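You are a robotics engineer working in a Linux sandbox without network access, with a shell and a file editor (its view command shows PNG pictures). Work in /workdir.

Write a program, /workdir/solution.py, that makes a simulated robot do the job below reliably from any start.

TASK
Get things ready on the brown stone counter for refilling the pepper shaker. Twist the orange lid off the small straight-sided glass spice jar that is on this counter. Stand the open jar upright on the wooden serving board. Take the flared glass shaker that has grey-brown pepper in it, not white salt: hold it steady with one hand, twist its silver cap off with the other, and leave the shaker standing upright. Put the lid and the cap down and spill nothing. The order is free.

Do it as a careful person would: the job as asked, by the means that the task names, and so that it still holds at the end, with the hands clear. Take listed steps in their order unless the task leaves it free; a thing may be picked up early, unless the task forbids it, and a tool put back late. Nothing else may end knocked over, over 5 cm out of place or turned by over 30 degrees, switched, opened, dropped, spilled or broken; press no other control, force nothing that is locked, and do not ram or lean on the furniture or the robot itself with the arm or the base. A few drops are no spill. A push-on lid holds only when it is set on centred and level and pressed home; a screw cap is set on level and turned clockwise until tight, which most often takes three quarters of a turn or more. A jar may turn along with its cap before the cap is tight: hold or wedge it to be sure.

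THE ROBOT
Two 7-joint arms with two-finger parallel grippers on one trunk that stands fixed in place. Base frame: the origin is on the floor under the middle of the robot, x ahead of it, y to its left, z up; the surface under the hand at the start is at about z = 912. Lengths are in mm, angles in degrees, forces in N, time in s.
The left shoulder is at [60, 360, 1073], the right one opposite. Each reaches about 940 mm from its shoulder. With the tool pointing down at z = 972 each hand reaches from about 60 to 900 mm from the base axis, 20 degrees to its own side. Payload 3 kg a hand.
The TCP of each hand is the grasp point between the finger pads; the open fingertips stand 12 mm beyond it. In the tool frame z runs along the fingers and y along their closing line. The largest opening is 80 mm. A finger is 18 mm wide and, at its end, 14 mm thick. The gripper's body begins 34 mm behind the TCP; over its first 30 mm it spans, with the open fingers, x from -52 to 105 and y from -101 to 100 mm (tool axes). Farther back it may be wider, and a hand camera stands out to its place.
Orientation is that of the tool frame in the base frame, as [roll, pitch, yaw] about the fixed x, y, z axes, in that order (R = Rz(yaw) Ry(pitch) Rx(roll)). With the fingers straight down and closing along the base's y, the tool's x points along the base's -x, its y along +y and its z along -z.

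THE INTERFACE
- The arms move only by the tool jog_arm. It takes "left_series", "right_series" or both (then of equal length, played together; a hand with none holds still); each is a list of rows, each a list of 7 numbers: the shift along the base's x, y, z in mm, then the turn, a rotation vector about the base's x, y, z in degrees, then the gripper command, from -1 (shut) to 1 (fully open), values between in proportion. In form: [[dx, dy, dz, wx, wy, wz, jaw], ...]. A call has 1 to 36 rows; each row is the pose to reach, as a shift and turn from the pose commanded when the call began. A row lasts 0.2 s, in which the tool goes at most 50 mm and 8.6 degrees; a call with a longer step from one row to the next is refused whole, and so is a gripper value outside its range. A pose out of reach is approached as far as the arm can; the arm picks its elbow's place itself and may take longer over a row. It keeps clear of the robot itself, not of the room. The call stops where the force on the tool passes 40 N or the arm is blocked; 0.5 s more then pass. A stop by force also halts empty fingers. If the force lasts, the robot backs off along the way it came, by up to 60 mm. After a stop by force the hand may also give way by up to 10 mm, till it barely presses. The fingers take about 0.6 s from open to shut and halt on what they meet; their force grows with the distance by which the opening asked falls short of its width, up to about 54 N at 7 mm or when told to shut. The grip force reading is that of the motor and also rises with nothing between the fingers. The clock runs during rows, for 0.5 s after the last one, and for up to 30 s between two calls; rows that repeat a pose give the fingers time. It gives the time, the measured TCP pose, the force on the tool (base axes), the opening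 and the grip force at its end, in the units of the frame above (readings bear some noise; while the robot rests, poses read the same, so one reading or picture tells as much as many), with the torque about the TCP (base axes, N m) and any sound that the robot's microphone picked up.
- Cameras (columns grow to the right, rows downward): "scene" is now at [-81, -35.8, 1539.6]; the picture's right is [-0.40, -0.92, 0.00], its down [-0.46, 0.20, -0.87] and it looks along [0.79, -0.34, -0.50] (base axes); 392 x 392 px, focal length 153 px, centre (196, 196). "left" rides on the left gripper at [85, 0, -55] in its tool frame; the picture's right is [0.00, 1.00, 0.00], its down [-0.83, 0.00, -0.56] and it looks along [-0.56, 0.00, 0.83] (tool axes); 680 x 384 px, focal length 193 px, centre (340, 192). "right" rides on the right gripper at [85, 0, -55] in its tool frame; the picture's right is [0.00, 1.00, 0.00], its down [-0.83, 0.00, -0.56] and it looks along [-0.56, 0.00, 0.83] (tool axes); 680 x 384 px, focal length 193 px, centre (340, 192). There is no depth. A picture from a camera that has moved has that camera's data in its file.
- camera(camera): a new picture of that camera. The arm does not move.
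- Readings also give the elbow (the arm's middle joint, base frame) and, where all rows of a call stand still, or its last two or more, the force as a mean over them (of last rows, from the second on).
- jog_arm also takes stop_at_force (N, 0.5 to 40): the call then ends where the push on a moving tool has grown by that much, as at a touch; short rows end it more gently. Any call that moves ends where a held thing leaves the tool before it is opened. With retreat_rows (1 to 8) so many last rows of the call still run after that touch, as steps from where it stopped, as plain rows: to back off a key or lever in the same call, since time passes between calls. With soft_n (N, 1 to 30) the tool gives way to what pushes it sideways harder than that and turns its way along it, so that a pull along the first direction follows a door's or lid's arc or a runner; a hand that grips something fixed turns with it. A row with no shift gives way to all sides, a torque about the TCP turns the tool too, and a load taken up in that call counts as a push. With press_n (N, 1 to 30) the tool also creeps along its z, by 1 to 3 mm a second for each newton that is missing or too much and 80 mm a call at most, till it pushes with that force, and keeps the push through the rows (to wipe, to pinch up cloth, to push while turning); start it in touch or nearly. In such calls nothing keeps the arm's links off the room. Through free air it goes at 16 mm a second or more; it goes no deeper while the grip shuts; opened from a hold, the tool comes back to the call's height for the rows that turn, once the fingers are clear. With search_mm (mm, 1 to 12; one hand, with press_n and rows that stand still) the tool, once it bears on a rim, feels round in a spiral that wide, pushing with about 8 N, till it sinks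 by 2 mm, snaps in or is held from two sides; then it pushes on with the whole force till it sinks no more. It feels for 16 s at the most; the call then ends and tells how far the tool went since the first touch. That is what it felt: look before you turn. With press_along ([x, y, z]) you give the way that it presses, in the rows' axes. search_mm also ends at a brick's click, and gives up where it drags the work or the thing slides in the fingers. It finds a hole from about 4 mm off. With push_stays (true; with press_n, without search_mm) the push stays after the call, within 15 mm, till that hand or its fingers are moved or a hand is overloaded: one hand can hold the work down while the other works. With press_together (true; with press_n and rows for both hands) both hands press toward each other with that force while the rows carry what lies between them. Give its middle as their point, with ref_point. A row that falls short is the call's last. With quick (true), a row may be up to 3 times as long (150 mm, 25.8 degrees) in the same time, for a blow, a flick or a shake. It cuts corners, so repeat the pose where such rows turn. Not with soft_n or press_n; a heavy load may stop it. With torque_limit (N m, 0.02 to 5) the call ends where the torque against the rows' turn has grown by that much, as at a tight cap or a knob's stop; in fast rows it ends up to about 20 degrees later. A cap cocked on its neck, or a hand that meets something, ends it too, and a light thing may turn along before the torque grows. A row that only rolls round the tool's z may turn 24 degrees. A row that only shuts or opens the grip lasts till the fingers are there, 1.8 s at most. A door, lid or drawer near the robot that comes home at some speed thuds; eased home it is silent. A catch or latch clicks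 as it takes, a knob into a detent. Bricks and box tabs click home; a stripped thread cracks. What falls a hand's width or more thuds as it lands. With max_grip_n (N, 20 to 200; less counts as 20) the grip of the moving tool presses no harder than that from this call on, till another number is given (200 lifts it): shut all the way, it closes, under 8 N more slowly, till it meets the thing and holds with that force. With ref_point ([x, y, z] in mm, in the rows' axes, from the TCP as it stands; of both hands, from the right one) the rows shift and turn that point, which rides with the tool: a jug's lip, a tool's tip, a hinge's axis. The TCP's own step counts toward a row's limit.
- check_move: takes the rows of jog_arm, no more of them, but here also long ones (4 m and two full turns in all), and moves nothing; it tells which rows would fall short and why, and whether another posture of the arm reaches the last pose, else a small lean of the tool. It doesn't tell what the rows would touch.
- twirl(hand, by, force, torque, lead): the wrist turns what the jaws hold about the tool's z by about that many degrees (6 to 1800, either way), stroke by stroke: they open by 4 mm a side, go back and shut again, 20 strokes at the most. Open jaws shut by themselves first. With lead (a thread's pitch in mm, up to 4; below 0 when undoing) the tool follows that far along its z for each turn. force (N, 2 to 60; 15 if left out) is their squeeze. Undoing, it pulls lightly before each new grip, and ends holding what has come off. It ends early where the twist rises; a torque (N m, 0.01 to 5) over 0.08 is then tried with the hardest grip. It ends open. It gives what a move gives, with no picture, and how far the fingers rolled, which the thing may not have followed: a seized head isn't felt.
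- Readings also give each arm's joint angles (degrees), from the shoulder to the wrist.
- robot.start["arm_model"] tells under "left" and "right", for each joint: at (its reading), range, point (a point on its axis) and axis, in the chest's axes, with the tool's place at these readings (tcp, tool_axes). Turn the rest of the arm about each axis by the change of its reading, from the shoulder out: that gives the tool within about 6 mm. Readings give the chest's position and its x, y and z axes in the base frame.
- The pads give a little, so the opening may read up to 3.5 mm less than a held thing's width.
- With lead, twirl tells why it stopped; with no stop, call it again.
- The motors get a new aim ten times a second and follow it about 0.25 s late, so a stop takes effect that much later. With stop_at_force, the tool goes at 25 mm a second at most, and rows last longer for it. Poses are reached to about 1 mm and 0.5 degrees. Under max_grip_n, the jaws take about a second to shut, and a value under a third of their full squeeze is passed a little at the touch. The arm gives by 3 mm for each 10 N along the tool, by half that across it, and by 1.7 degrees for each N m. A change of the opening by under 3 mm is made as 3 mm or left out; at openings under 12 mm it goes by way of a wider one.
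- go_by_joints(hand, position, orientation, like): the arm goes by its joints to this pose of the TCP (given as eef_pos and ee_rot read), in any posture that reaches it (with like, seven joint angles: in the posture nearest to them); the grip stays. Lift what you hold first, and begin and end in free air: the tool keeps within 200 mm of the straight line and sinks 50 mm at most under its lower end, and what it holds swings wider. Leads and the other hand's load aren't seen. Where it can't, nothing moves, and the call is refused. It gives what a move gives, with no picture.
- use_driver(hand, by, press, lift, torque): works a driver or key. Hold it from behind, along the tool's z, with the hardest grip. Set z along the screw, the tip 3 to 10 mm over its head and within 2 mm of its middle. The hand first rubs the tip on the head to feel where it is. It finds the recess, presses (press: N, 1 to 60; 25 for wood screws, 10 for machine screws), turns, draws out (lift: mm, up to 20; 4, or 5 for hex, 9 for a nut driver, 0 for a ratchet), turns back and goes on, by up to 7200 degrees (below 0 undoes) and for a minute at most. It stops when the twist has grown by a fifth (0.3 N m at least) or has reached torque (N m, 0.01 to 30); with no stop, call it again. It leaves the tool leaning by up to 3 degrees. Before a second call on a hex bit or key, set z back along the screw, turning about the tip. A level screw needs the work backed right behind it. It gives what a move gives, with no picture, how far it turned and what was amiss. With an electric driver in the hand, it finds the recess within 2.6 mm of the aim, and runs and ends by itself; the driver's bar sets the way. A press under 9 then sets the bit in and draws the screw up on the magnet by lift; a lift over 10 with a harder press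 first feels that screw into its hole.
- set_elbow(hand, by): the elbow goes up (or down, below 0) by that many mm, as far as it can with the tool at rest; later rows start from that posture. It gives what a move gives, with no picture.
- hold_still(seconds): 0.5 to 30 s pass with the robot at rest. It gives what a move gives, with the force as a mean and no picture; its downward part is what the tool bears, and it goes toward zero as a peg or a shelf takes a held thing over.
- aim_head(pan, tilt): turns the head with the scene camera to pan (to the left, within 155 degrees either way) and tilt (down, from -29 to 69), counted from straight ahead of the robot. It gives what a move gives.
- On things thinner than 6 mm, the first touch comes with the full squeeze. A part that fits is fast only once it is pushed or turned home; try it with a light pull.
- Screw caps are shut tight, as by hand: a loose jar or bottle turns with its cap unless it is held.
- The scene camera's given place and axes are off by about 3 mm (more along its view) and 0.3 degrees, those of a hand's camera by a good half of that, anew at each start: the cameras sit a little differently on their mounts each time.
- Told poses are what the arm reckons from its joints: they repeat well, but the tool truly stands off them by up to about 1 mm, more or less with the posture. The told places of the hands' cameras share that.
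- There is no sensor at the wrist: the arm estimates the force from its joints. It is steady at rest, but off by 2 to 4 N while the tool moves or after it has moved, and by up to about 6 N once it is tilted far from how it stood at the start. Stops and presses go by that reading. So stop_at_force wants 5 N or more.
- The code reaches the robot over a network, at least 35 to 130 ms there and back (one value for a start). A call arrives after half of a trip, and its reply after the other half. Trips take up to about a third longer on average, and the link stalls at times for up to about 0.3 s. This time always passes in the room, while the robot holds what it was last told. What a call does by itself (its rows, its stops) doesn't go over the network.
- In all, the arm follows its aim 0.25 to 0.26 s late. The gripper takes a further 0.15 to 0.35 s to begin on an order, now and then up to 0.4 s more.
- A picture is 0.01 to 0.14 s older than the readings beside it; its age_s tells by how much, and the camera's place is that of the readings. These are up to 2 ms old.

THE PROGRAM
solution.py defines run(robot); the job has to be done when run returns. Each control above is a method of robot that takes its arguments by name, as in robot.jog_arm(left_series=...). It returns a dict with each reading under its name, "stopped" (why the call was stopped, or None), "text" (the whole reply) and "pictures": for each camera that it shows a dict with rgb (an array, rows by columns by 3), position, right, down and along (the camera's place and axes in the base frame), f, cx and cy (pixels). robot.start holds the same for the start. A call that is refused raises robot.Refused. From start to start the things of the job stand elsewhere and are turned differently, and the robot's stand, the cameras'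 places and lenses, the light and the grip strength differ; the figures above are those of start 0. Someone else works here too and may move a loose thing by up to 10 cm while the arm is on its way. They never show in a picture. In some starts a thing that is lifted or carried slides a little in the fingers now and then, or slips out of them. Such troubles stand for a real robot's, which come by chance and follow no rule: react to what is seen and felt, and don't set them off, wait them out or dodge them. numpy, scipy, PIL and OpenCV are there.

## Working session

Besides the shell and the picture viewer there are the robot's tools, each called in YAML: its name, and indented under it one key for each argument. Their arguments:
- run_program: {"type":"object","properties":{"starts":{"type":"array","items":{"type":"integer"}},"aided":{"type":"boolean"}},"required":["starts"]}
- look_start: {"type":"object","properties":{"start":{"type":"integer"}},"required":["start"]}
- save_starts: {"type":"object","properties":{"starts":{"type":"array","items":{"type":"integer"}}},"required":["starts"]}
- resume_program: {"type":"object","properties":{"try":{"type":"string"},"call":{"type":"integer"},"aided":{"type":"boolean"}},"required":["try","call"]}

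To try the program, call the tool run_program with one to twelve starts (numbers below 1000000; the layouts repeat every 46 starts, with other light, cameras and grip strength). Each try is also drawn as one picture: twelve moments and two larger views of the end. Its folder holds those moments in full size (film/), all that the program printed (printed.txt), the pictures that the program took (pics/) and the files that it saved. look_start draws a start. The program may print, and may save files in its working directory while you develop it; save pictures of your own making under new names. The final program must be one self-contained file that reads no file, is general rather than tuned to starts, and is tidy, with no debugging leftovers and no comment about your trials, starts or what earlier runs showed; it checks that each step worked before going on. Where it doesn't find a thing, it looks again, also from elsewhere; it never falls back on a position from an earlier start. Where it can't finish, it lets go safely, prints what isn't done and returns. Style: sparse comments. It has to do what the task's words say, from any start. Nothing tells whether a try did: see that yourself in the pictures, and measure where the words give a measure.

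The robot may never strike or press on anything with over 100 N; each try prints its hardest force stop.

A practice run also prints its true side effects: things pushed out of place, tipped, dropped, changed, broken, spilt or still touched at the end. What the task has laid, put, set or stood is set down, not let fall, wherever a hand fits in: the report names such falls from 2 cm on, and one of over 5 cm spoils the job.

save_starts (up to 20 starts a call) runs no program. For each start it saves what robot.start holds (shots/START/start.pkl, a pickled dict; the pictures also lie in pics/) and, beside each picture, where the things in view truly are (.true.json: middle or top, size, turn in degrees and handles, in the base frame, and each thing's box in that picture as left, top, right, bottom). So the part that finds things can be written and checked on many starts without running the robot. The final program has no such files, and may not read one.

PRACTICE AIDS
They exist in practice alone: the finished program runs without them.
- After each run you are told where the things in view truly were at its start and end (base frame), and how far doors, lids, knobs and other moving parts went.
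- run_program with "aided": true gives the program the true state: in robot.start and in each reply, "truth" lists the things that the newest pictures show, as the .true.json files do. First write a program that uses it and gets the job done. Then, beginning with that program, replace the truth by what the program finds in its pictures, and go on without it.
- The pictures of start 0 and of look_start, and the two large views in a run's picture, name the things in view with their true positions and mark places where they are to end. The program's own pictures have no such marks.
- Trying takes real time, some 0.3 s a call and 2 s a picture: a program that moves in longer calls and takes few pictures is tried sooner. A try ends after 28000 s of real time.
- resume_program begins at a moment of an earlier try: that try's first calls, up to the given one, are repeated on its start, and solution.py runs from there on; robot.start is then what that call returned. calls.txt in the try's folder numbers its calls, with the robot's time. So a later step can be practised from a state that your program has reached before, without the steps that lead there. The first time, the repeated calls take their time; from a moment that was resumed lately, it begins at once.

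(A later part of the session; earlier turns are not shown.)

run_program:
  starts: [138,139,140,142,143,144,145,146,147,148,151,219]
  aided: false

```text
start 138: the program ran to its end; ended at 497 s after 341 calls; force stops 0; side effects: none; picture: runs/031_start138/film.png
truly, at the start (base frame, mm): spice jar middle [490.0, -143.0, 962.0], turned -30.0 degrees; wooden serving board middle [691.0, -285.0, 922.0], turned -89.0 degrees; pepper shaker middle [551.0, -270.0, 961.0], turned -70.0 degrees; stone counter spray trigger middle [481.0, -578.0, 1123.0], turned to -0.0 degrees (shut 0.0, open 24.0); stone counter spray bottle middle [440.0, -583.0, 1034.0], turned -172.0 degrees; kettle whistle cap middle [700.0, 77.0, 1045.0], turned to -0.0 degrees (shut 0.0, open 70.0); pepper shaker cap middle [551.0, -270.0, 1007.0], turned -70.0 degrees; lid middle [490.0, -143.0, 1006.0], turned -30.0 degrees; salt shaker cap middle [669.0, -367.0, 1027.0], turned -90.0 degrees; blue sponge middle [279.0, -697.0, 991.0]; kettle lid middle [700.0, 200.0, 1062.0], turned -90.0 degrees; blue sponge middle [259.0, -708.0, 961.0]; salt shaker middle [669.0, -367.0, 981.0], turned -90.0 degrees; stovetop kettle middle [700.0, 182.0, 1050.0], turned -90.0 degrees; clear plastic tub middle [255.0, -700.0, 962.0], turned -88.0 degrees; blue sponge middle [275.0, -694.0, 931.0]
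truly, at the end (base frame, mm): spice jar middle [645.0, -170.0, 982.0], turned -25.0 degrees; wooden serving board middle [691.0, -285.0, 922.0], turned -89.0 degrees; pepper shaker middle [539.0, -271.0, 961.0], turned -65.0 degrees; stone counter spray trigger middle [481.0, -578.0, 1123.0], turned to -0.0 degrees (shut 0.0, open 24.0); salt shaker cap middle [669.0, -367.0, 1027.0], turned -90.0 degrees; stone counter spray bottle middle [440.0, -583.0, 1034.0], turned -172.0 degrees; lid middle [445.0, -386.0, 921.0], turned -82.0 degrees; salt shaker middle [669.0, -367.0, 981.0], turned -90.0 degrees; pepper shaker cap middle [536.0, -86.0, 919.0], turned -136.0 degrees; black serving spoon middle [805.0, -311.0, 1098.0], turned -169.0 degrees; cream silicone spatula middle [811.0, -260.0, 1075.0], turned -147.0 degrees; black nylon turner middle [838.0, -345.0, 1079.0], turned -155.0 degrees; tealight middle [659.0, -241.0, 943.0], turned -20.0 degrees; grey turner middle [871.0, -352.0, 1086.0], turned -155.0 degrees; glass tealight holder middle [659.0, -241.0, 945.0], turned -90.0 degrees; steel whisk middle [849.0, -232.0, 1069.0], turned -155.0 degrees
truly, parts that move: stone counter spray trigger turns from 0 (shut) to 24 (open) degrees: -0 at the start, -0 to -0 on the way, -0 at the end; kettle whistle cap turns from 0 (shut) to 70 (open) degrees: -0 at the start, -0 to -0 on the way, -0 at the end; top counter drawer slides from 0 (shut) to 420 (open) mm: 0 at the start, 0 to 0 on the way, 0 at the end; cookbook back half turns from 172 (shut) to 0 (open) degrees: -0 at the start, -0 to -0 on the way, -0 at the end; right front knob turns from 0 (shut) to 300 (open) degrees: 0 at the start, 0 to 0 on the way, 0 at the end; right page weight turns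 from 0 (shut) to 250 (open) degrees: -0 at the start, -0 to -0 on the way, -0 at the end
Done: both are open, and the jar stands on the board.

start 139: the program ran to its end; ended at 462 s after 353 calls; force stops 0; side effects: none; picture: runs/031_start139/film.png
truly, at the start (base frame, mm): spice jar middle [484.0, -335.0, 962.0], turned 28.0 degrees; wooden serving board middle [691.0, -232.0, 922.0], turned -89.0 degrees; pepper shaker middle [436.0, -209.0, 961.0], turned -150.0 degrees; stone counter spray trigger middle [481.0, -628.0, 1123.0], turned to -0.0 degrees (shut 0.0, open 24.0); lid middle [484.0, -335.0, 1006.0], turned 28.0 degrees; kettle whistle cap middle [700.0, 27.0, 1045.0], turned to -0.0 degrees (shut 0.0, open 70.0); stone counter spray bottle middle [440.0, -633.0, 1034.0], turned -172.0 degrees; pepper shaker cap middle [436.0, -209.0, 1007.0], turned -150.0 degrees; kettle lid middle [700.0, 150.0, 1062.0], turned -90.0 degrees; stovetop kettle middle [700.0, 132.0, 1050.0], turned -90.0 degrees; blue sponge middle [279.0, -747.0, 991.0]; steel whisk middle [849.0, -179.0, 1069.0], turned -155.0 degrees; right front knob middle [877.0, 1.0, 1127.0], turned to 0.0 degrees (shut 0.0, open 300.0); cream silicone spatula middle [812.0, -207.0, 1075.0], turned -147.0 degrees; right rear knob middle [877.0, 74.0, 1127.0], turned to 0.0 degrees (shut 0.0, open 300.0); salt shaker cap middle [669.0, -314.0, 1027.0], turned -90.0 degrees
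truly, at the end (base frame, mm): spice jar middle [639.0, -119.0, 982.0], turned 31.0 degrees; wooden serving board middle [691.0, -232.0, 922.0], turned -89.0 degrees; pepper shaker middle [438.0, -210.0, 961.0], turned -156.0 degrees; stone counter spray trigger middle [481.0, -628.0, 1123.0], turned to -0.0 degrees (shut 0.0, open 24.0); stone counter spray bottle middle [440.0, -633.0, 1034.0], turned -172.0 degrees; lid middle [460.0, -409.0, 921.0], turned -54.0 degrees; pepper shaker cap middle [388.0, -466.0, 919.0], turned 150.0 degrees; salt shaker cap middle [669.0, -314.0, 1027.0], turned -90.0 degrees; salt shaker middle [669.0, -314.0, 981.0], turned -90.0 degrees; black serving spoon middle [805.0, -258.0, 1098.0], turned -169.0 degrees; black nylon turner middle [838.0, -292.0, 1079.0], turned -155.0 degrees; top counter drawer middle [592.0, -289.0, 747.0], slid to 0.0 (shut 0.0, open 420.0); tealight middle [659.0, -188.0, 943.0], turned -20.0 degrees; glass tealight holder middle [659.0, -188.0, 945.0], turned -90.0 degrees; pepper mill top middle [876.0, -660.0, 1040.0], turned to 0.0 degrees (shut 0.0, open 360.0); blue sponge middle [279.0, -747.0, 991.0]
truly, parts that move: stone counter spray trigger turns from 0 (shut) to 24 (open) degrees: -0 at the start, -0 to -0 on the way, -0 at the end; kettle whistle cap turns from 0 (shut) to 70 (open) degrees: -0 at the start, -0 to -0 on the way, -0 at the end; right front knob turns from 0 (shut) to 300 (open) degrees: 0 at the start, 0 to 0 on the way, 0 at the end; right rear knob turns from 0 (shut) to 300 (open) degrees: 0 at the start, 0 to 0 on the way, 0 at the end; top counter drawer slides from 0 (shut) to 420 (open) mm: 0 at the start, 0 to 0 on the way, 0 at the end; pepper mill top turns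 from 0 (shut) to 360 (open) degrees: 0 at the start, 0 to 0 on the way, 0 at the end; right page weight turns from 0 (shut) to 250 (open) degrees: -0 at the start, -0 to -0 on the way, -0 at the end; cookbook back half turns from 172 (shut) to 0 (open) degrees: -0 at the start, -0 to -0 on the way, -0 at the end
Done: both are open, and the jar stands on the board.

start 140: the program ran to its end; ended at 491 s after 345 calls; force stops 0; side effects: none; picture: runs/031_start140/film.png
truly, at the start (base frame, mm): spice jar middle [466.0, -154.0, 962.0], turned -143.0 degrees; wooden serving board middle [691.0, -194.0, 922.0], turned -89.0 degrees; pepper shaker middle [458.0, -448.0, 961.0], turned 104.0 degrees; stone counter spray trigger middle [481.0, -578.0, 1123.0], turned to -0.0 degrees (shut 0.0, open 24.0); kettle whistle cap middle [700.0, 77.0, 1045.0], turned to -0.0 degrees (shut 0.0, open 70.0); lid middle [466.0, -154.0, 1006.0], turned -143.0 degrees; cream silicone spatula middle [812.0, -169.0, 1075.0], turned -147.0 degrees; tealight middle [659.0, -150.0, 943.0], turned -20.0 degrees; glass tealight holder middle [659.0, -150.0, 945.0], turned -90.0 degrees; pepper shaker cap middle [458.0, -448.0, 1007.0], turned 104.0 degrees; stone counter spray bottle middle [440.0, -583.0, 1034.0], turned -172.0 degrees; steel whisk middle [849.0, -141.0, 1069.0], turned -155.0 degrees; kettle lid middle [700.0, 200.0, 1062.0], turned -90.0 degrees; tealight middle [717.0, -119.0, 944.0], turned -90.0 degrees; glass tealight holder middle [717.0, -119.0, 945.0], turned -90.0 degrees; black serving spoon middle [805.0, -220.0, 1098.0], turned -169.0 degrees
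truly, at the end (base frame, mm): spice jar middle [646.0, -85.0, 982.0], turned -134.0 degrees; wooden serving board middle [691.0, -194.0, 922.0], turned -89.0 degrees; pepper shaker middle [452.0, -410.0, 961.0], turned 108.0 degrees; stone counter spray trigger middle [481.0, -578.0, 1123.0], turned to -0.0 degrees (shut 0.0, open 24.0); pepper shaker cap middle [460.0, -55.0, 919.0], turned 14.0 degrees; stone counter spray bottle middle [440.0, -583.0, 1034.0], turned -172.0 degrees; salt shaker cap middle [669.0, -276.0, 1027.0], turned -90.0 degrees; lid middle [575.0, -382.0, 921.0], turned 117.0 degrees; salt shaker middle [669.0, -276.0, 981.0], turned -90.0 degrees; black serving spoon middle [805.0, -220.0, 1098.0], turned -169.0 degrees; black nylon turner middle [838.0, -254.0, 1079.0], turned -155.0 degrees; top counter drawer middle [592.0, -239.0, 747.0], slid to 0.0 (shut 0.0, open 420.0); grey turner middle [871.0, -261.0, 1086.0], turned -155.0 degrees; tealight middle [659.0, -150.0, 943.0], turned -20.0 degrees; glass tealight holder middle [659.0, -150.0, 945.0], turned -90.0 degrees; pepper mill top middle [876.0, -610.0, 1040.0], turned to 0.0 degrees (shut 0.0, open 360.0)
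truly, parts that move: stone counter spray trigger turns from 0 (shut) to 24 (open) degrees: -0 at the start, -0 to -0 on the way, -0 at the end; kettle whistle cap turns from 0 (shut) to 70 (open) degrees: -0 at the start, -0 to -0 on the way, -0 at the end; top counter drawer slides from 0 (shut) to 420 (open) mm: 0 at the start, 0 to 0 on the way, 0 at the end; cookbook back half turns from 172 (shut) to 0 (open) degrees: -0 at the start, -0 to -0 on the way, -0 at the end; pepper mill top turns from 0 (shut) to 360 (open) degrees: 0 at the start, 0 to 0 on the way, 0 at the end; right page weight turns from 0 (shut) to 250 (open) degrees: -0 at the start, -0 to -0 on the way, -0 at the end
Done: both are open, and the jar stands on the board.

start 142: the program ran to its end; ended at 509 s after 337 calls; force stops 0; side effects: none; picture: runs/031_start142/film.png
truly, at the start (base frame, mm): spice jar middle [509.0, -175.0, 962.0], turned -77.0 degrees; wooden serving board middle [730.0, -220.0, 922.0], turned -88.0 degrees; pepper shaker middle [445.0, -299.0, 961.0], turned 165.0 degrees; pepper shaker cap middle [445.0, -299.0, 1007.0], turned 165.0 degrees; lid middle [509.0, -175.0, 1006.0], turned -77.0 degrees; stone counter spray trigger middle [581.0, -578.0, 1123.0], turned to -0.0 degrees (shut 0.0, open 24.0); stone counter spray bottle middle [540.0, -583.0, 1034.0], turned -172.0 degrees; kettle whistle cap middle [800.0, 77.0, 1045.0], turned to -0.0 degrees (shut 0.0, open 70.0); blue sponge middle [379.0, -697.0, 991.0]; salt shaker cap middle [708.0, -302.0, 1027.0], turned -90.0 degrees; tealight middle [698.0, -176.0, 943.0], turned -20.0 degrees; glass tealight holder middle [698.0, -176.0, 945.0], turned -90.0 degrees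; cream silicone spatula middle [851.0, -195.0, 1075.0], turned -147.0 degrees; black serving spoon middle [844.0, -246.0, 1098.0], turned -169.0 degrees; steel whisk middle [888.0, -167.0, 1069.0], turned -155.0 degrees
truly, at the end (base frame, mm): spice jar middle [695.0, -109.0, 982.0], turned -73.0 degrees; wooden serving board middle [730.0, -220.0, 922.0], turned -89.0 degrees; pepper shaker middle [545.0, -275.0, 961.0], turned 171.0 degrees; stone counter spray trigger middle [581.0, -578.0, 1123.0], turned to -0.0 degrees (shut 0.0, open 24.0); salt shaker cap middle [708.0, -302.0, 1027.0], turned -90.0 degrees; stone counter spray bottle middle [540.0, -583.0, 1034.0], turned -172.0 degrees; black serving spoon middle [844.0, -246.0, 1098.0], turned -169.0 degrees; salt shaker middle [708.0, -302.0, 981.0], turned -90.0 degrees; pepper shaker cap middle [546.0, -361.0, 919.0], turned 135.0 degrees; black nylon turner middle [877.0, -280.0, 1079.0], turned -155.0 degrees; grey turner middle [910.0, -287.0, 1086.0], turned -155.0 degrees; cream silicone spatula middle [851.0, -195.0, 1075.0], turned -147.0 degrees; wooden turner middle [933.0, -282.0, 1081.0], turned -155.0 degrees; lid middle [590.0, -55.0, 921.0], turned -104.0 degrees; steel whisk middle [888.0, -167.0, 1069.0], turned -155.0 degrees; dark brown spatula middle [870.0, -174.0, 1074.0], turned -99.0 degrees
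truly, parts that move: stone counter spray trigger turns from 0 (shut) to 24 (open) degrees: -0 at the start, -0 to -0 on the way, -0 at the end; kettle whistle cap turns from 0 (shut) to 70 (open) degrees: -0 at the start, -0 to -0 on the way, -0 at the end; top counter drawer slides from 0 (shut) to 420 (open) mm: 0 at the start, 0 to 0 on the way, 0 at the end
Done: both are open, and the jar stands on the board.

start 143: the program ran to its end; ended at 486 s after 335 calls; force stops 0; side effects: none; picture: runs/031_start143/film.png
truly, at the start (base frame, mm): spice jar middle [474.0, -225.0, 962.0], turned -30.0 degrees; wooden serving board middle [723.0, -288.0, 922.0], turned -87.0 degrees; pepper shaker middle [478.0, -320.0, 961.0], turned 161.0 degrees; lid middle [474.0, -225.0, 1006.0], turned -30.0 degrees; pepper shaker cap middle [478.0, -320.0, 1007.0], turned 161.0 degrees; stone counter spray bottle middle [540.0, -583.0, 1034.0], turned -172.0 degrees; kettle whistle cap middle [800.0, 77.0, 1045.0], turned to -0.0 degrees (shut 0.0, open 70.0); tealight middle [690.0, -245.0, 943.0], turned -19.0 degrees; glass tealight holder middle [690.0, -245.0, 945.0], turned -89.0 degrees; blue sponge middle [379.0, -697.0, 991.0]; tealight middle [748.0, -213.0, 944.0], turned -89.0 degrees; glass tealight holder middle [748.0, -213.0, 945.0], turned -89.0 degrees; salt shaker cap middle [702.0, -370.0, 1027.0], turned -89.0 degrees; kettle lid middle [800.0, 200.0, 1062.0], turned -90.0 degrees; blue sponge middle [359.0, -708.0, 961.0]; clear plastic tub middle [355.0, -700.0, 962.0], turned -88.0 degrees
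truly, at the end (base frame, mm): spice jar middle [675.0, -180.0, 982.0], turned -35.0 degrees; wooden serving board middle [723.0, -288.0, 922.0], turned -88.0 degrees; pepper shaker middle [540.0, -301.0, 961.0], turned 161.0 degrees; stone counter spray trigger middle [581.0, -578.0, 1123.0], turned to -0.0 degrees (shut 0.0, open 24.0); salt shaker cap middle [702.0, -370.0, 1027.0], turned -89.0 degrees; stone counter spray bottle middle [540.0, -583.0, 1034.0], turned -172.0 degrees; salt shaker middle [702.0, -370.0, 981.0], turned -89.0 degrees; black serving spoon middle [905.0, -357.0, 1098.0], turned -169.0 degrees; pepper shaker cap middle [540.0, -390.0, 919.0], turned 110.0 degrees; cream silicone spatula middle [912.0, -306.0, 1075.0], turned -147.0 degrees; lid middle [580.0, -81.0, 921.0], turned -71.0 degrees; black nylon turner middle [938.0, -391.0, 1079.0], turned -155.0 degrees; tealight middle [690.0, -245.0, 943.0], turned -19.0 degrees; glass tealight holder middle [690.0, -245.0, 945.0], turned -89.0 degrees; grey turner middle [971.0, -398.0, 1086.0], turned -155.0 degrees; steel whisk middle [949.0, -278.0, 1069.0], turned -155.0 degrees
truly, parts that move: kettle whistle cap turns from 0 (shut) to 70 (open) degrees: -0 at the start, -0 to -0 on the way, -0 at the end; stone counter spray trigger turns from 0 (shut) to 24 (open) degrees: -0 at the start, -0 to -0 on the way, -0 at the end; right front knob turns from 0 (shut) to 300 (open) degrees: 0 at the start, 0 to 0 on the way, 0 at the end; right rear knob turns from 0 (shut) to 300 (open) degrees: 0 at the start, 0 to 0 on the way, 0 at the end; top counter drawer slides from 0 (shut) to 420 (open) mm: 0 at the start, 0 to 0 on the way, 0 at the end
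Done: both are open, and the jar stands on the board.

start 144: the program ran to its end; ended at 493 s after 341 calls; force stops 0; side effects: none; picture: runs/031_start144/film.png
truly, at the start (base frame, mm): spice jar middle [441.0, -150.0, 962.0], turned -164.0 degrees; wooden serving board middle [678.0, -220.0, 922.0], turned -88.0 degrees; pepper shaker middle [455.0, -266.0, 961.0], turned 154.0 degrees; pepper shaker cap middle [455.0, -266.0, 1007.0], turned 154.0 degrees; stone counter spray trigger middle [531.0, -578.0, 1123.0], turned to -0.0 degrees (shut 0.0, open 24.0); lid middle [441.0, -150.0, 1006.0], turned -164.0 degrees; salt shaker cap middle [656.0, -302.0, 1027.0], turned -90.0 degrees; stone counter spray bottle middle [490.0, -583.0, 1034.0], turned -172.0 degrees; kettle whistle cap middle [750.0, 77.0, 1045.0], turned to -0.0 degrees (shut 0.0, open 70.0); salt shaker middle [656.0, -302.0, 981.0], turned -90.0 degrees; kettle lid middle [750.0, 200.0, 1062.0], turned -90.0 degrees; black serving spoon middle [792.0, -246.0, 1098.0], turned -169.0 degrees; steel whisk middle [836.0, -167.0, 1069.0], turned -155.0 degrees; cream silicone spatula middle [799.0, -195.0, 1075.0], turned -147.0 degrees; stovetop kettle middle [750.0, 182.0, 1050.0], turned -90.0 degrees; tealight middle [646.0, -176.0, 943.0], turned -20.0 degrees
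truly, at the end (base frame, mm): spice jar middle [629.0, -110.0, 982.0], turned -129.0 degrees; wooden serving board middle [678.0, -220.0, 922.0], turned -89.0 degrees; pepper shaker middle [489.0, -260.0, 961.0], turned 158.0 degrees; stone counter spray trigger middle [531.0, -578.0, 1123.0], turned to -0.0 degrees (shut 0.0, open 24.0); salt shaker cap middle [656.0, -302.0, 1027.0], turned -90.0 degrees; stone counter spray bottle middle [490.0, -583.0, 1034.0], turned -172.0 degrees; pepper shaker cap middle [435.0, -416.0, 919.0], turned 62.0 degrees; black serving spoon middle [792.0, -246.0, 1098.0], turned -169.0 degrees; salt shaker middle [656.0, -302.0, 981.0], turned -90.0 degrees; lid middle [515.0, -365.0, 921.0], turned -9.0 degrees; black nylon turner middle [825.0, -280.0, 1079.0], turned -155.0 degrees; grey turner middle [858.0, -287.0, 1086.0], turned -155.0 degrees; cream silicone spatula middle [799.0, -195.0, 1075.0], turned -147.0 degrees; wooden turner middle [881.0, -282.0, 1081.0], turned -155.0 degrees; steel whisk middle [836.0, -167.0, 1069.0], turned -155.0 degrees; dark brown spatula middle [818.0, -174.0, 1074.0], turned -99.0 degrees
truly, parts that move: stone counter spray trigger turns from 0 (shut) to 24 (open) degrees: -0 at the start, -0 to -0 on the way, -0 at the end; kettle whistle cap turns from 0 (shut) to 70 (open) degrees: -0 at the start, -0 to -0 on the way, -0 at the end; top counter drawer slides from 0 (shut) to 420 (open) mm: 0 at the start, 0 to 0 on the way, 0 at the end; cookbook back half turns from 172 (shut) to 0 (open) degrees: -0 at the start, -0 to -0 on the way, -0 at the end
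Done: both are open, and the jar stands on the board.

start 145: the program ran to its end; ended at 612 s after 432 calls; force stops 0; side effects: none; picture: runs/031_start145/film.png
truly, at the start (base frame, mm): spice jar middle [546.0, -184.0, 962.0], turned 6.0 degrees; wooden serving board middle [692.0, -220.0, 922.0], turned -89.0 degrees; pepper shaker middle [449.0, -478.0, 961.0], turned 111.0 degrees; pepper shaker cap middle [449.0, -478.0, 1007.0], turned 111.0 degrees; stone counter spray trigger middle [531.0, -578.0, 1123.0], turned to -0.0 degrees (shut 0.0, open 24.0); lid middle [546.0, -184.0, 1006.0], turned 6.0 degrees; stone counter spray bottle middle [490.0, -583.0, 1034.0], turned -172.0 degrees; blue sponge middle [329.0, -697.0, 991.0]; blue sponge middle [309.0, -708.0, 961.0]; clear plastic tub middle [305.0, -700.0, 962.0], turned -88.0 degrees; blue sponge middle [325.0, -694.0, 931.0]; salt shaker cap middle [670.0, -302.0, 1027.0], turned -90.0 degrees; tealight middle [660.0, -176.0, 943.0], turned -20.0 degrees; glass tealight holder middle [660.0, -176.0, 945.0], turned -90.0 degrees; kettle whistle cap middle [750.0, 77.0, 1045.0], turned to -0.0 degrees (shut 0.0, open 70.0)
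truly, at the end (base frame, mm): spice jar middle [645.0, -110.0, 982.0], turned 0.0 degrees; wooden serving board middle [692.0, -220.0, 922.0], turned -89.0 degrees; pepper shaker middle [449.0, -478.0, 961.0], turned 76.0 degrees; stone counter spray trigger middle [531.0, -578.0, 1123.0], turned to -0.0 degrees (shut 0.0, open 24.0); stone counter spray bottle middle [490.0, -583.0, 1034.0], turned -172.0 degrees; salt shaker cap middle [670.0, -302.0, 1027.0], turned -90.0 degrees; lid middle [589.0, -422.0, 921.0], turned -99.0 degrees; pepper shaker cap middle [659.0, -474.0, 919.0], turned -111.0 degrees; salt shaker middle [670.0, -302.0, 981.0], turned -90.0 degrees; black serving spoon middle [806.0, -246.0, 1098.0], turned -169.0 degrees; black nylon turner middle [839.0, -280.0, 1079.0], turned -155.0 degrees; blue sponge middle [329.0, -697.0, 991.0]; grey turner middle [872.0, -287.0, 1086.0], turned -155.0 degrees; cream silicone spatula middle [813.0, -195.0, 1075.0], turned -147.0 degrees; wooden turner middle [895.0, -282.0, 1081.0], turned -155.0 degrees; tealight middle [660.0, -176.0, 943.0], turned -20.0 degrees
truly, parts that move: stone counter spray trigger turns from 0 (shut) to 24 (open) degrees: -0 at the start, -0 to -0 on the way, -0 at the end; kettle whistle cap turns from 0 (shut) to 70 (open) degrees: -0 at the start, -0 to -0 on the way, -0 at the end; top counter drawer slides from 0 (shut) to 420 (open) mm: 0 at the start, 0 to 0 on the way, 0 at the end; cookbook back half turns from 172 (shut) to 0 (open) degrees: -0 at the start, -0 to -0 on the way, -0 at the end
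Setback: the spice jar was missed or slipped on the way
Done: both are open, and the jar stands on the board.

start 146: the program ran to its end; ended at 525 s after 344 calls; force stops 0; side effects: none; picture: runs/031_start146/film.png
truly, at the start (base frame, mm): spice jar middle [525.0, -197.0, 962.0], turned -18.0 degrees; wooden serving board middle [741.0, -271.0, 922.0], turned -88.0 degrees; pepper shaker middle [560.0, -488.0, 961.0], turned 126.0 degrees; stone counter spray trigger middle [531.0, -578.0, 1123.0], turned to -0.0 degrees (shut 0.0, open 24.0); lid middle [525.0, -197.0, 1006.0], turned -18.0 degrees; stone counter spray bottle middle [490.0, -583.0, 1034.0], turned -172.0 degrees; pepper shaker cap middle [560.0, -488.0, 1007.0], turned 126.0 degrees; blue sponge middle [329.0, -697.0, 991.0]; blue sponge middle [309.0, -708.0, 961.0]; clear plastic tub middle [305.0, -700.0, 962.0], turned -88.0 degrees; blue sponge middle [325.0, -694.0, 931.0]; kettle whistle cap middle [750.0, 77.0, 1045.0], turned to -0.0 degrees (shut 0.0, open 70.0); salt shaker cap middle [719.0, -353.0, 1027.0], turned -90.0 degrees
truly, at the end (base frame, mm): spice jar middle [698.0, -164.0, 982.0], turned -22.0 degrees; wooden serving board middle [741.0, -271.0, 922.0], turned -89.0 degrees; pepper shaker middle [548.0, -440.0, 961.0], turned 162.0 degrees; stone counter spray trigger middle [531.0, -578.0, 1123.0], turned to -0.0 degrees (shut 0.0, open 24.0); salt shaker cap middle [719.0, -353.0, 1027.0], turned -90.0 degrees; stone counter spray bottle middle [490.0, -583.0, 1034.0], turned -172.0 degrees; salt shaker middle [719.0, -353.0, 981.0], turned -90.0 degrees; black serving spoon middle [855.0, -297.0, 1098.0], turned -169.0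 degrees; lid middle [540.0, -66.0, 921.0], turned -61.0 degrees; pepper shaker cap middle [651.0, -491.0, 919.0], turned 80.0 degrees; black nylon turner middle [888.0, -331.0, 1079.0], turned -155.0 degrees; cream silicone spatula middle [862.0, -246.0, 1075.0], turned -147.0 degrees; grey turner middle [921.0, -338.0, 1086.0], turned -155.0 degrees; tealight middle [709.0, -227.0, 943.0], turned -20.0 degrees; glass tealight holder middle [709.0, -227.0, 945.0], turned -90.0 degrees; wooden turner middle [944.0, -333.0, 1081.0], turned -155.0 degrees
truly, parts that move: stone counter spray trigger turns from 0 (shut) to 24 (open) degrees: -0 at the start, -0 to -0 on the way, -0 at the end; kettle whistle cap turns from 0 (shut) to 70 (open) degrees: -0 at the start, -0 to -0 on the way, -0 at the end; top counter drawer slides from 0 (shut) to 420 (open) mm: 0 at the start, 0 to 0 on the way, 0 at the end; right front knob turns from 0 (shut) to 300 (open) degrees: 0 at the start, 0 to 0 on the way, 0 at the end; cookbook back half turns from 172 (shut) to 0 (open) degrees: -0 at the start, -0 to -0 on the way, -0 at the end; pepper mill top turns from 0 (shut) to 360 (open) degrees: 0 at the start, 0 to 0 on the way, 0 at the end; right page weight turns from 0 (shut) to 250 (open) degrees: -0 at the start, -0 to -0 on the way, -0 at the end
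Done: both are open, and the jar stands on the board.

start 147: the program ran to its end; ended at 484 s after 339 calls; force stops 0; side effects: none; picture: runs/031_start147/film.png
truly, at the start (base frame, mm): spice jar middle [550.0, -188.0, 962.0], turned -29.0 degrees; wooden serving board middle [739.0, -220.0, 922.0], turned -89.0 degrees; pepper shaker middle [502.0, -372.0, 961.0], turned -9.0 degrees; pepper shaker cap middle [502.0, -372.0, 1007.0], turned -9.0 degrees; stone counter spray trigger middle [581.0, -578.0, 1123.0], turned to -0.0 degrees (shut 0.0, open 24.0); stone counter spray bottle middle [540.0, -584.0, 1034.0], turned -172.0 degrees; lid middle [550.0, -188.0, 1006.0], turned -29.0 degrees; kettle whistle cap middle [800.0, 77.0, 1045.0], turned to -0.0 degrees (shut 0.0, open 70.0); blue sponge middle [379.0, -697.0, 991.0]; blue sponge middle [359.0, -708.0, 961.0]; tealight middle [707.0, -176.0, 943.0], turned -20.0 degrees; glass tealight holder middle [707.0, -176.0, 945.0], turned -90.0 degrees; clear plastic tub middle [355.0, -700.0, 962.0], turned -88.0 degrees; cream silicone spatula middle [860.0, -195.0, 1075.0], turned -147.0 degrees; blue sponge middle [375.0, -694.0, 931.0]; steel whisk middle [897.0, -167.0, 1069.0], turned -155.0 degrees
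truly, at the end (base frame, mm): spice jar middle [690.0, -110.0, 982.0], turned -34.0 degrees; wooden serving board middle [739.0, -220.0, 922.0], turned -89.0 degrees; pepper shaker middle [539.0, -330.0, 961.0], turned -14.0 degrees; stone counter spray trigger middle [581.0, -578.0, 1123.0], turned to -0.0 degrees (shut 0.0, open 24.0); salt shaker cap middle [717.0, -302.0, 1027.0], turned -90.0 degrees; stone counter spray bottle middle [540.0, -584.0, 1034.0], turned -172.0 degrees; black serving spoon middle [853.0, -246.0, 1098.0], turned -169.0 degrees; salt shaker middle [717.0, -302.0, 981.0], turned -90.0 degrees; pepper shaker cap middle [580.0, -406.0, 919.0], turned -75.0 degrees; lid middle [555.0, -66.0, 921.0], turned -130.0 degrees; black nylon turner middle [886.0, -280.0, 1079.0], turned -155.0 degrees; grey turner middle [919.0, -287.0, 1086.0], turned -155.0 degrees; cream silicone spatula middle [860.0, -195.0, 1075.0], turned -147.0 degrees; wooden turner middle [942.0, -282.0, 1081.0], turned -155.0 degrees; steel whisk middle [897.0, -167.0, 1069.0], turned -155.0 degrees; dark brown spatula middle [879.0, -174.0, 1074.0], turned -99.0 degrees
truly, parts that move: stone counter spray trigger turns from 0 (shut) to 24 (open) degrees: -0 at the start, -0 to -0 on the way, -0 at the end; kettle whistle cap turns from 0 (shut) to 70 (open) degrees: -0 at the start, -0 to -0 on the way, -0 at the end; top counter drawer slides from 0 (shut) to 420 (open) mm: 0 at the start, 0 to 0 on the way, 0 at the end
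Done: both are open, and the jar stands on the board.

start 148: the program ran to its end; ended at 487 s after 344 calls; force stops 0; side effects: none; picture: runs/031_start148/film.png
truly, at the start (base frame, mm): spice jar middle [464.0, -60.0, 962.0], turned -154.0 degrees; wooden serving board middle [685.0, -276.0, 922.0], turned -79.0 degrees; pepper shaker middle [493.0, -392.0, 961.0], turned 29.0 degrees; pepper shaker cap middle [493.0, -392.0, 1007.0], turned 29.0 degrees; stone counter spray bottle middle [540.0, -583.0, 1034.0], turned -172.0 degrees; lid middle [464.0, -60.0, 1006.0], turned -154.0 degrees; salt shaker cap middle [677.0, -361.0, 1027.0], turned -80.0 degrees; salt shaker middle [677.0, -361.0, 981.0], turned -80.0 degrees; kettle whistle cap middle [800.0, 77.0, 1045.0], turned to -0.0 degrees (shut 0.0, open 70.0); blue sponge middle [379.0, -697.0, 991.0]; blue sponge middle [359.0, -708.0, 961.0]; clear plastic tub middle [355.0, -700.0, 962.0], turned -88.0 degrees; blue sponge middle [375.0, -694.0, 931.0]; kettle lid middle [800.0, 200.0, 1062.0], turned -90.0 degrees; tealight middle [646.0, -238.0, 943.0], turned -10.0 degrees; glass tealight holder middle [646.0, -238.0, 945.0], turned -80.0 degrees
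truly, at the end (base frame, mm): spice jar middle [640.0, -169.0, 982.0], turned -149.0 degrees; wooden serving board middle [685.0, -276.0, 922.0], turned -79.0 degrees; pepper shaker middle [480.0, -415.0, 961.0], turned 29.0 degrees; stone counter spray trigger middle [581.0, -578.0, 1123.0], turned to -0.0 degrees (shut 0.0, open 24.0); salt shaker cap middle [677.0, -361.0, 1027.0], turned -80.0 degrees; stone counter spray bottle middle [540.0, -583.0, 1034.0], turned -172.0 degrees; salt shaker middle [677.0, -361.0, 981.0], turned -80.0 degrees; pepper shaker cap middle [565.0, -430.0, 919.0], turned -97.0 degrees; lid middle [580.0, -71.0, 921.0], turned 116.0 degrees; tealight middle [646.0, -238.0, 943.0], turned -10.0 degrees; glass tealight holder middle [646.0, -238.0, 945.0], turned -80.0 degrees; black serving spoon middle [905.0, -215.0, 1098.0], turned -169.0 degrees; tealight middle [698.0, -198.0, 944.0], turned -80.0 degrees; glass tealight holder middle [698.0, -198.0, 945.0], turned -80.0 degrees; black nylon turner middle [938.0, -249.0, 1079.0], turned -155.0 degrees; pepper mill top middle [976.0, -610.0, 1040.0], turned to 0.0 degrees (shut 0.0, open 360.0)
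truly, parts that move: kettle whistle cap turns from 0 (shut) to 70 (open) degrees: -0 at the start, -0 to -0 on the way, -0 at the end; stone counter spray trigger turns from 0 (shut) to 24 (open) degrees: -0 at the start, -0 to -0 on the way, -0 at the end; pepper mill top turns from 0 (shut) to 360 (open) degrees: 0 at the start, 0 to 0 on the way, 0 at the end; top counter drawer slides from 0 (shut) to 420 (open) mm: 0 at the start, 0 to 0 on the way, 0 at the end; right front knob turns from 0 (shut) to 300 (open) degrees: 0 at the start, 0 to 0 on the way, 0 at the end
Done: both are open, and the jar stands on the board.

start 151: the program ran to its end; ended at 476 s after 341 calls; force stops 0; side effects: none; picture: runs/031_start151/film.png
truly, at the start (base frame, mm): spice jar middle [560.0, -252.0, 962.0], turned 29.0 degrees; wooden serving board middle [691.0, -171.0, 922.0], turned -88.0 degrees; pepper shaker middle [422.0, -146.0, 961.0], turned -134.0 degrees; stone counter spray trigger middle [481.0, -578.0, 1123.0], turned to -0.0 degrees (shut 0.0, open 24.0); kettle whistle cap middle [700.0, 77.0, 1045.0], turned to -0.0 degrees (shut 0.0, open 70.0); pepper shaker cap middle [422.0, -146.0, 1007.0], turned -134.0 degrees; lid middle [560.0, -252.0, 1006.0], turned 29.0 degrees; stone counter spray bottle middle [440.0, -583.0, 1034.0], turned -172.0 degrees; kettle lid middle [700.0, 200.0, 1062.0], turned -90.0 degrees; stovetop kettle middle [700.0, 182.0, 1050.0], turned -90.0 degrees; salt shaker cap middle [669.0, -253.0, 1027.0], turned -90.0 degrees; steel whisk middle [849.0, -118.0, 1069.0], turned -155.0 degrees; cream silicone spatula middle [812.0, -146.0, 1075.0], turned -147.0 degrees; black serving spoon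 middle [805.0, -197.0, 1098.0], turned -169.0 degrees; tealight middle [659.0, -127.0, 943.0], turned -20.0 degrees; glass tealight holder middle [659.0, -127.0, 945.0], turned -90.0 degrees
truly, at the end (base frame, mm): spice jar middle [645.0, -60.0, 982.0], turned 45.0 degrees; wooden serving board middle [691.0, -171.0, 922.0], turned -89.0 degrees; pepper shaker middle [440.0, -156.0, 961.0], turned -134.0 degrees; stone counter spray trigger middle [481.0, -578.0, 1123.0], turned to -0.0 degrees (shut 0.0, open 24.0); pepper shaker cap middle [443.0, -363.0, 919.0], turned -175.0 degrees; lid middle [386.0, -420.0, 921.0], turned -65.0 degrees; stone counter spray bottle middle [440.0, -583.0, 1034.0], turned -172.0 degrees; salt shaker cap middle [669.0, -253.0, 1027.0], turned -90.0 degrees; salt shaker middle [669.0, -253.0, 981.0], turned -90.0 degrees; black serving spoon middle [805.0, -197.0, 1098.0], turned -169.0 degrees; top counter drawer middle [592.0, -238.0, 747.0], slid to 0.0 (shut 0.0, open 420.0); black nylon turner middle [838.0, -231.0, 1079.0], turned -155.0 degrees; pepper mill top middle [876.0, -610.0, 1040.0], turned to 0.0 degrees (shut 0.0, open 360.0); tealight middle [659.0, -127.0, 943.0], turned -20.0 degrees; glass tealight holder middle [659.0, -127.0, 945.0], turned -90.0 degrees; blue sponge middle [279.0, -697.0, 991.0]
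truly, parts that move: stone counter spray trigger turns from 0 (shut) to 24 (open) degrees: -0 at the start, -0 to -0 on the way, -0 at the end; kettle whistle cap turns from 0 (shut) to 70 (open) degrees: -0 at the start, -0 to -0 on the way, -0 at the end; top counter drawer slides from 0 (shut) to 420 (open) mm: 0 at the start, 0 to 0 on the way, 0 at the end; cookbook back half turns from 172 (shut) to 0 (open) degrees: -0 at the start, -0 to -0 on the way, -0 at the end; pepper mill top turns from 0 (shut) to 360 (open) degrees: 0 at the start, 0 to 0 on the way, 0 at the end; right page weight turns from 0 (shut) to 250 (open) degrees: -0 at the start, -0 to -0 on the way, -0 at the end
Done: both are open, and the jar stands on the board.

start 219: the program ran to its end; ended at 569 s after 370 calls; force stops 0; side effects: none; picture: runs/031_start219/film.png
truly, at the start (base frame, mm): spice jar middle [515.0, -57.0, 962.0], turned 120.0 degrees; wooden serving board middle [485.0, -279.0, 922.0], turned 103.0 degrees; pepper shaker middle [585.0, -552.0, 961.0], turned 33.0 degrees; stone counter spray trigger middle [481.0, -578.0, 1123.0], turned to -0.0 degrees (shut 0.0, open 24.0); stone counter spray bottle middle [440.0, -583.0, 1034.0], turned -172.0 degrees; lid middle [515.0, -57.0, 1006.0], turned 120.0 degrees; salt shaker cap middle [489.0, -194.0, 1027.0], turned 102.0 degrees; pepper shaker cap middle [585.0, -552.0, 1007.0], turned 33.0 degrees; tealight middle [475.0, -358.0, 944.0], turned 102.0 degrees; glass tealight holder middle [475.0, -358.0, 945.0], turned 102.0 degrees; salt shaker middle [489.0, -194.0, 981.0], turned 102.0 degrees; kettle whistle cap middle [700.0, 77.0, 1045.0], turned to -0.0 degrees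 (shut 0.0, open 70.0); blue sponge middle [279.0, -697.0, 991.0]; tealight middle [525.0, -315.0, 943.0], turned 172.0 degrees; glass tealight holder middle [525.0, -315.0, 945.0], turned 102.0 degrees; blue sponge middle [259.0, -708.0, 961.0]
truly, at the end (base frame, mm): spice jar middle [455.0, -284.0, 982.0], turned 108.0 degrees; wooden serving board middle [485.0, -279.0, 922.0], turned 103.0 degrees; pepper shaker middle [577.0, -534.0, 961.0], turned 17.0 degrees; stone counter spray trigger middle [481.0, -578.0, 1123.0], turned to -0.0 degrees (shut 0.0, open 24.0); salt shaker middle [489.0, -194.0, 981.0], turned 102.0 degrees; salt shaker cap middle [489.0, -194.0, 1027.0], turned 102.0 degrees; stone counter spray bottle middle [440.0, -583.0, 1034.0], turned -172.0 degrees; tealight middle [475.0, -358.0, 944.0], turned 102.0 degrees; glass tealight holder middle [475.0, -358.0, 945.0], turned 102.0 degrees; tealight middle [525.0, -315.0, 943.0], turned 172.0 degrees; glass tealight holder middle [525.0, -315.0, 945.0], turned 102.0 degrees; black serving spoon middle [805.0, -294.0, 1098.0], turned -169.0 degrees; lid middle [659.0, -410.0, 921.0], turned -9.0 degrees; pepper shaker cap middle [670.0, -512.0, 919.0], turned -9.0 degrees; black nylon turner middle [838.0, -328.0, 1079.0], turned -155.0 degrees; cream silicone spatula middle [811.0, -243.0, 1075.0], turned -147.0 degrees
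truly, parts that move: stone counter spray trigger turns from 0 (shut) to 24 (open) degrees: -0 at the start, -0 to -0 on the way, -0 at the end; kettle whistle cap turns from 0 (shut) to 70 (open) degrees: -0 at the start, -0 to -0 on the way, -0 at the end; top counter drawer slides from 0 (shut) to 420 (open) mm: 0 at the start, 0 to 0 on the way, 0 at the end; right front knob turns from 0 (shut) to 300 (open) degrees: 0 at the start, 0 to 0 on the way, 0 at the end; pepper mill top turns from 0 (shut) to 360 (open) degrees: 0 at the start, 0 to 0 on the way, 0 at the end
Done: both are open, and the jar stands on the board.
```

```bash
cd /workdir; ls; ls runs | tail -20; python dev/near.py 031; grep -n -i -B5 -A15 "setback" runs/031_start145/printed.txt | head -80
```

```text
dev
pics
runs
shots
solution.py
start0
030_start154
030_start155
030_start160
030_start171
030_start172
030_start173
030_start174
030_start178
031_start138
031_start139
031_start140
031_start142
031_start143
031_start144
031_start145
031_start146
031_start147
031_start148
031_start151
031_start219
138 surveys 3 trouble 0 unseen 1 heard 0 {'orange': '0.81/2mm', 'holes': '0.58/5mm'} room 10 []
139 surveys 3 trouble 0 unseen 0 heard 0 {'holes': '0.59/3mm', 'orange': '0.80/2mm'} room 10 []
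140 surveys 3 trouble 0 unseen 0 heard 0 {'orange': '0.80/4mm', 'holes': '0.58/2mm'} room 10 ['open pepper shaker +8']
142 surveys 3 trouble 0 unseen 0 heard 0 {'orange': '0.81/2mm', 'holes': '0.57/4mm'} room 4 []
143 surveys 3 trouble 0 unseen 0 heard 0 {'orange': '0.82/4mm', 'holes': '0.63/5mm'} room 10 []
144 surveys 3 trouble 0 unseen 0 heard 0 {'orange': '0.81/3mm', 'holes': '0.60/2mm'} room 10 []
145 surveys 4 trouble 0 unseen 0 heard 0 {'orange': '0.75/9mm', 'holes': '0.58/5mm'} room 10 ['spice jar +8']
146 surveys 3 trouble 0 unseen 0 heard 0 {'orange': '0.81/4mm', 'holes': '0.58/3mm'} room 10 []
147 surveys 3 trouble 0 unseen 0 heard 0 {'orange': '0.79/3mm', 'holes': '0.59/3mm'} room 10 []
148 surveys 3 trouble 0 unseen 0 heard 0 {'orange': '0.82/3mm', 'holes': '0.62/2mm'} room 10 []
151 surveys 3 trouble 0 unseen 0 heard 0 {'holes': '0.60/3mm', 'orange': '0.79/4mm'} room 10 []
219 surveys 3 trouble 0 unseen 0 heard 0 {'orange': '0.79/2mm', 'holes': '0.60/3mm'} room 10 []
1:Setback: the spice jar was missed or slipped on the way
2-Done: both are open, and the jar stands on the board.
```

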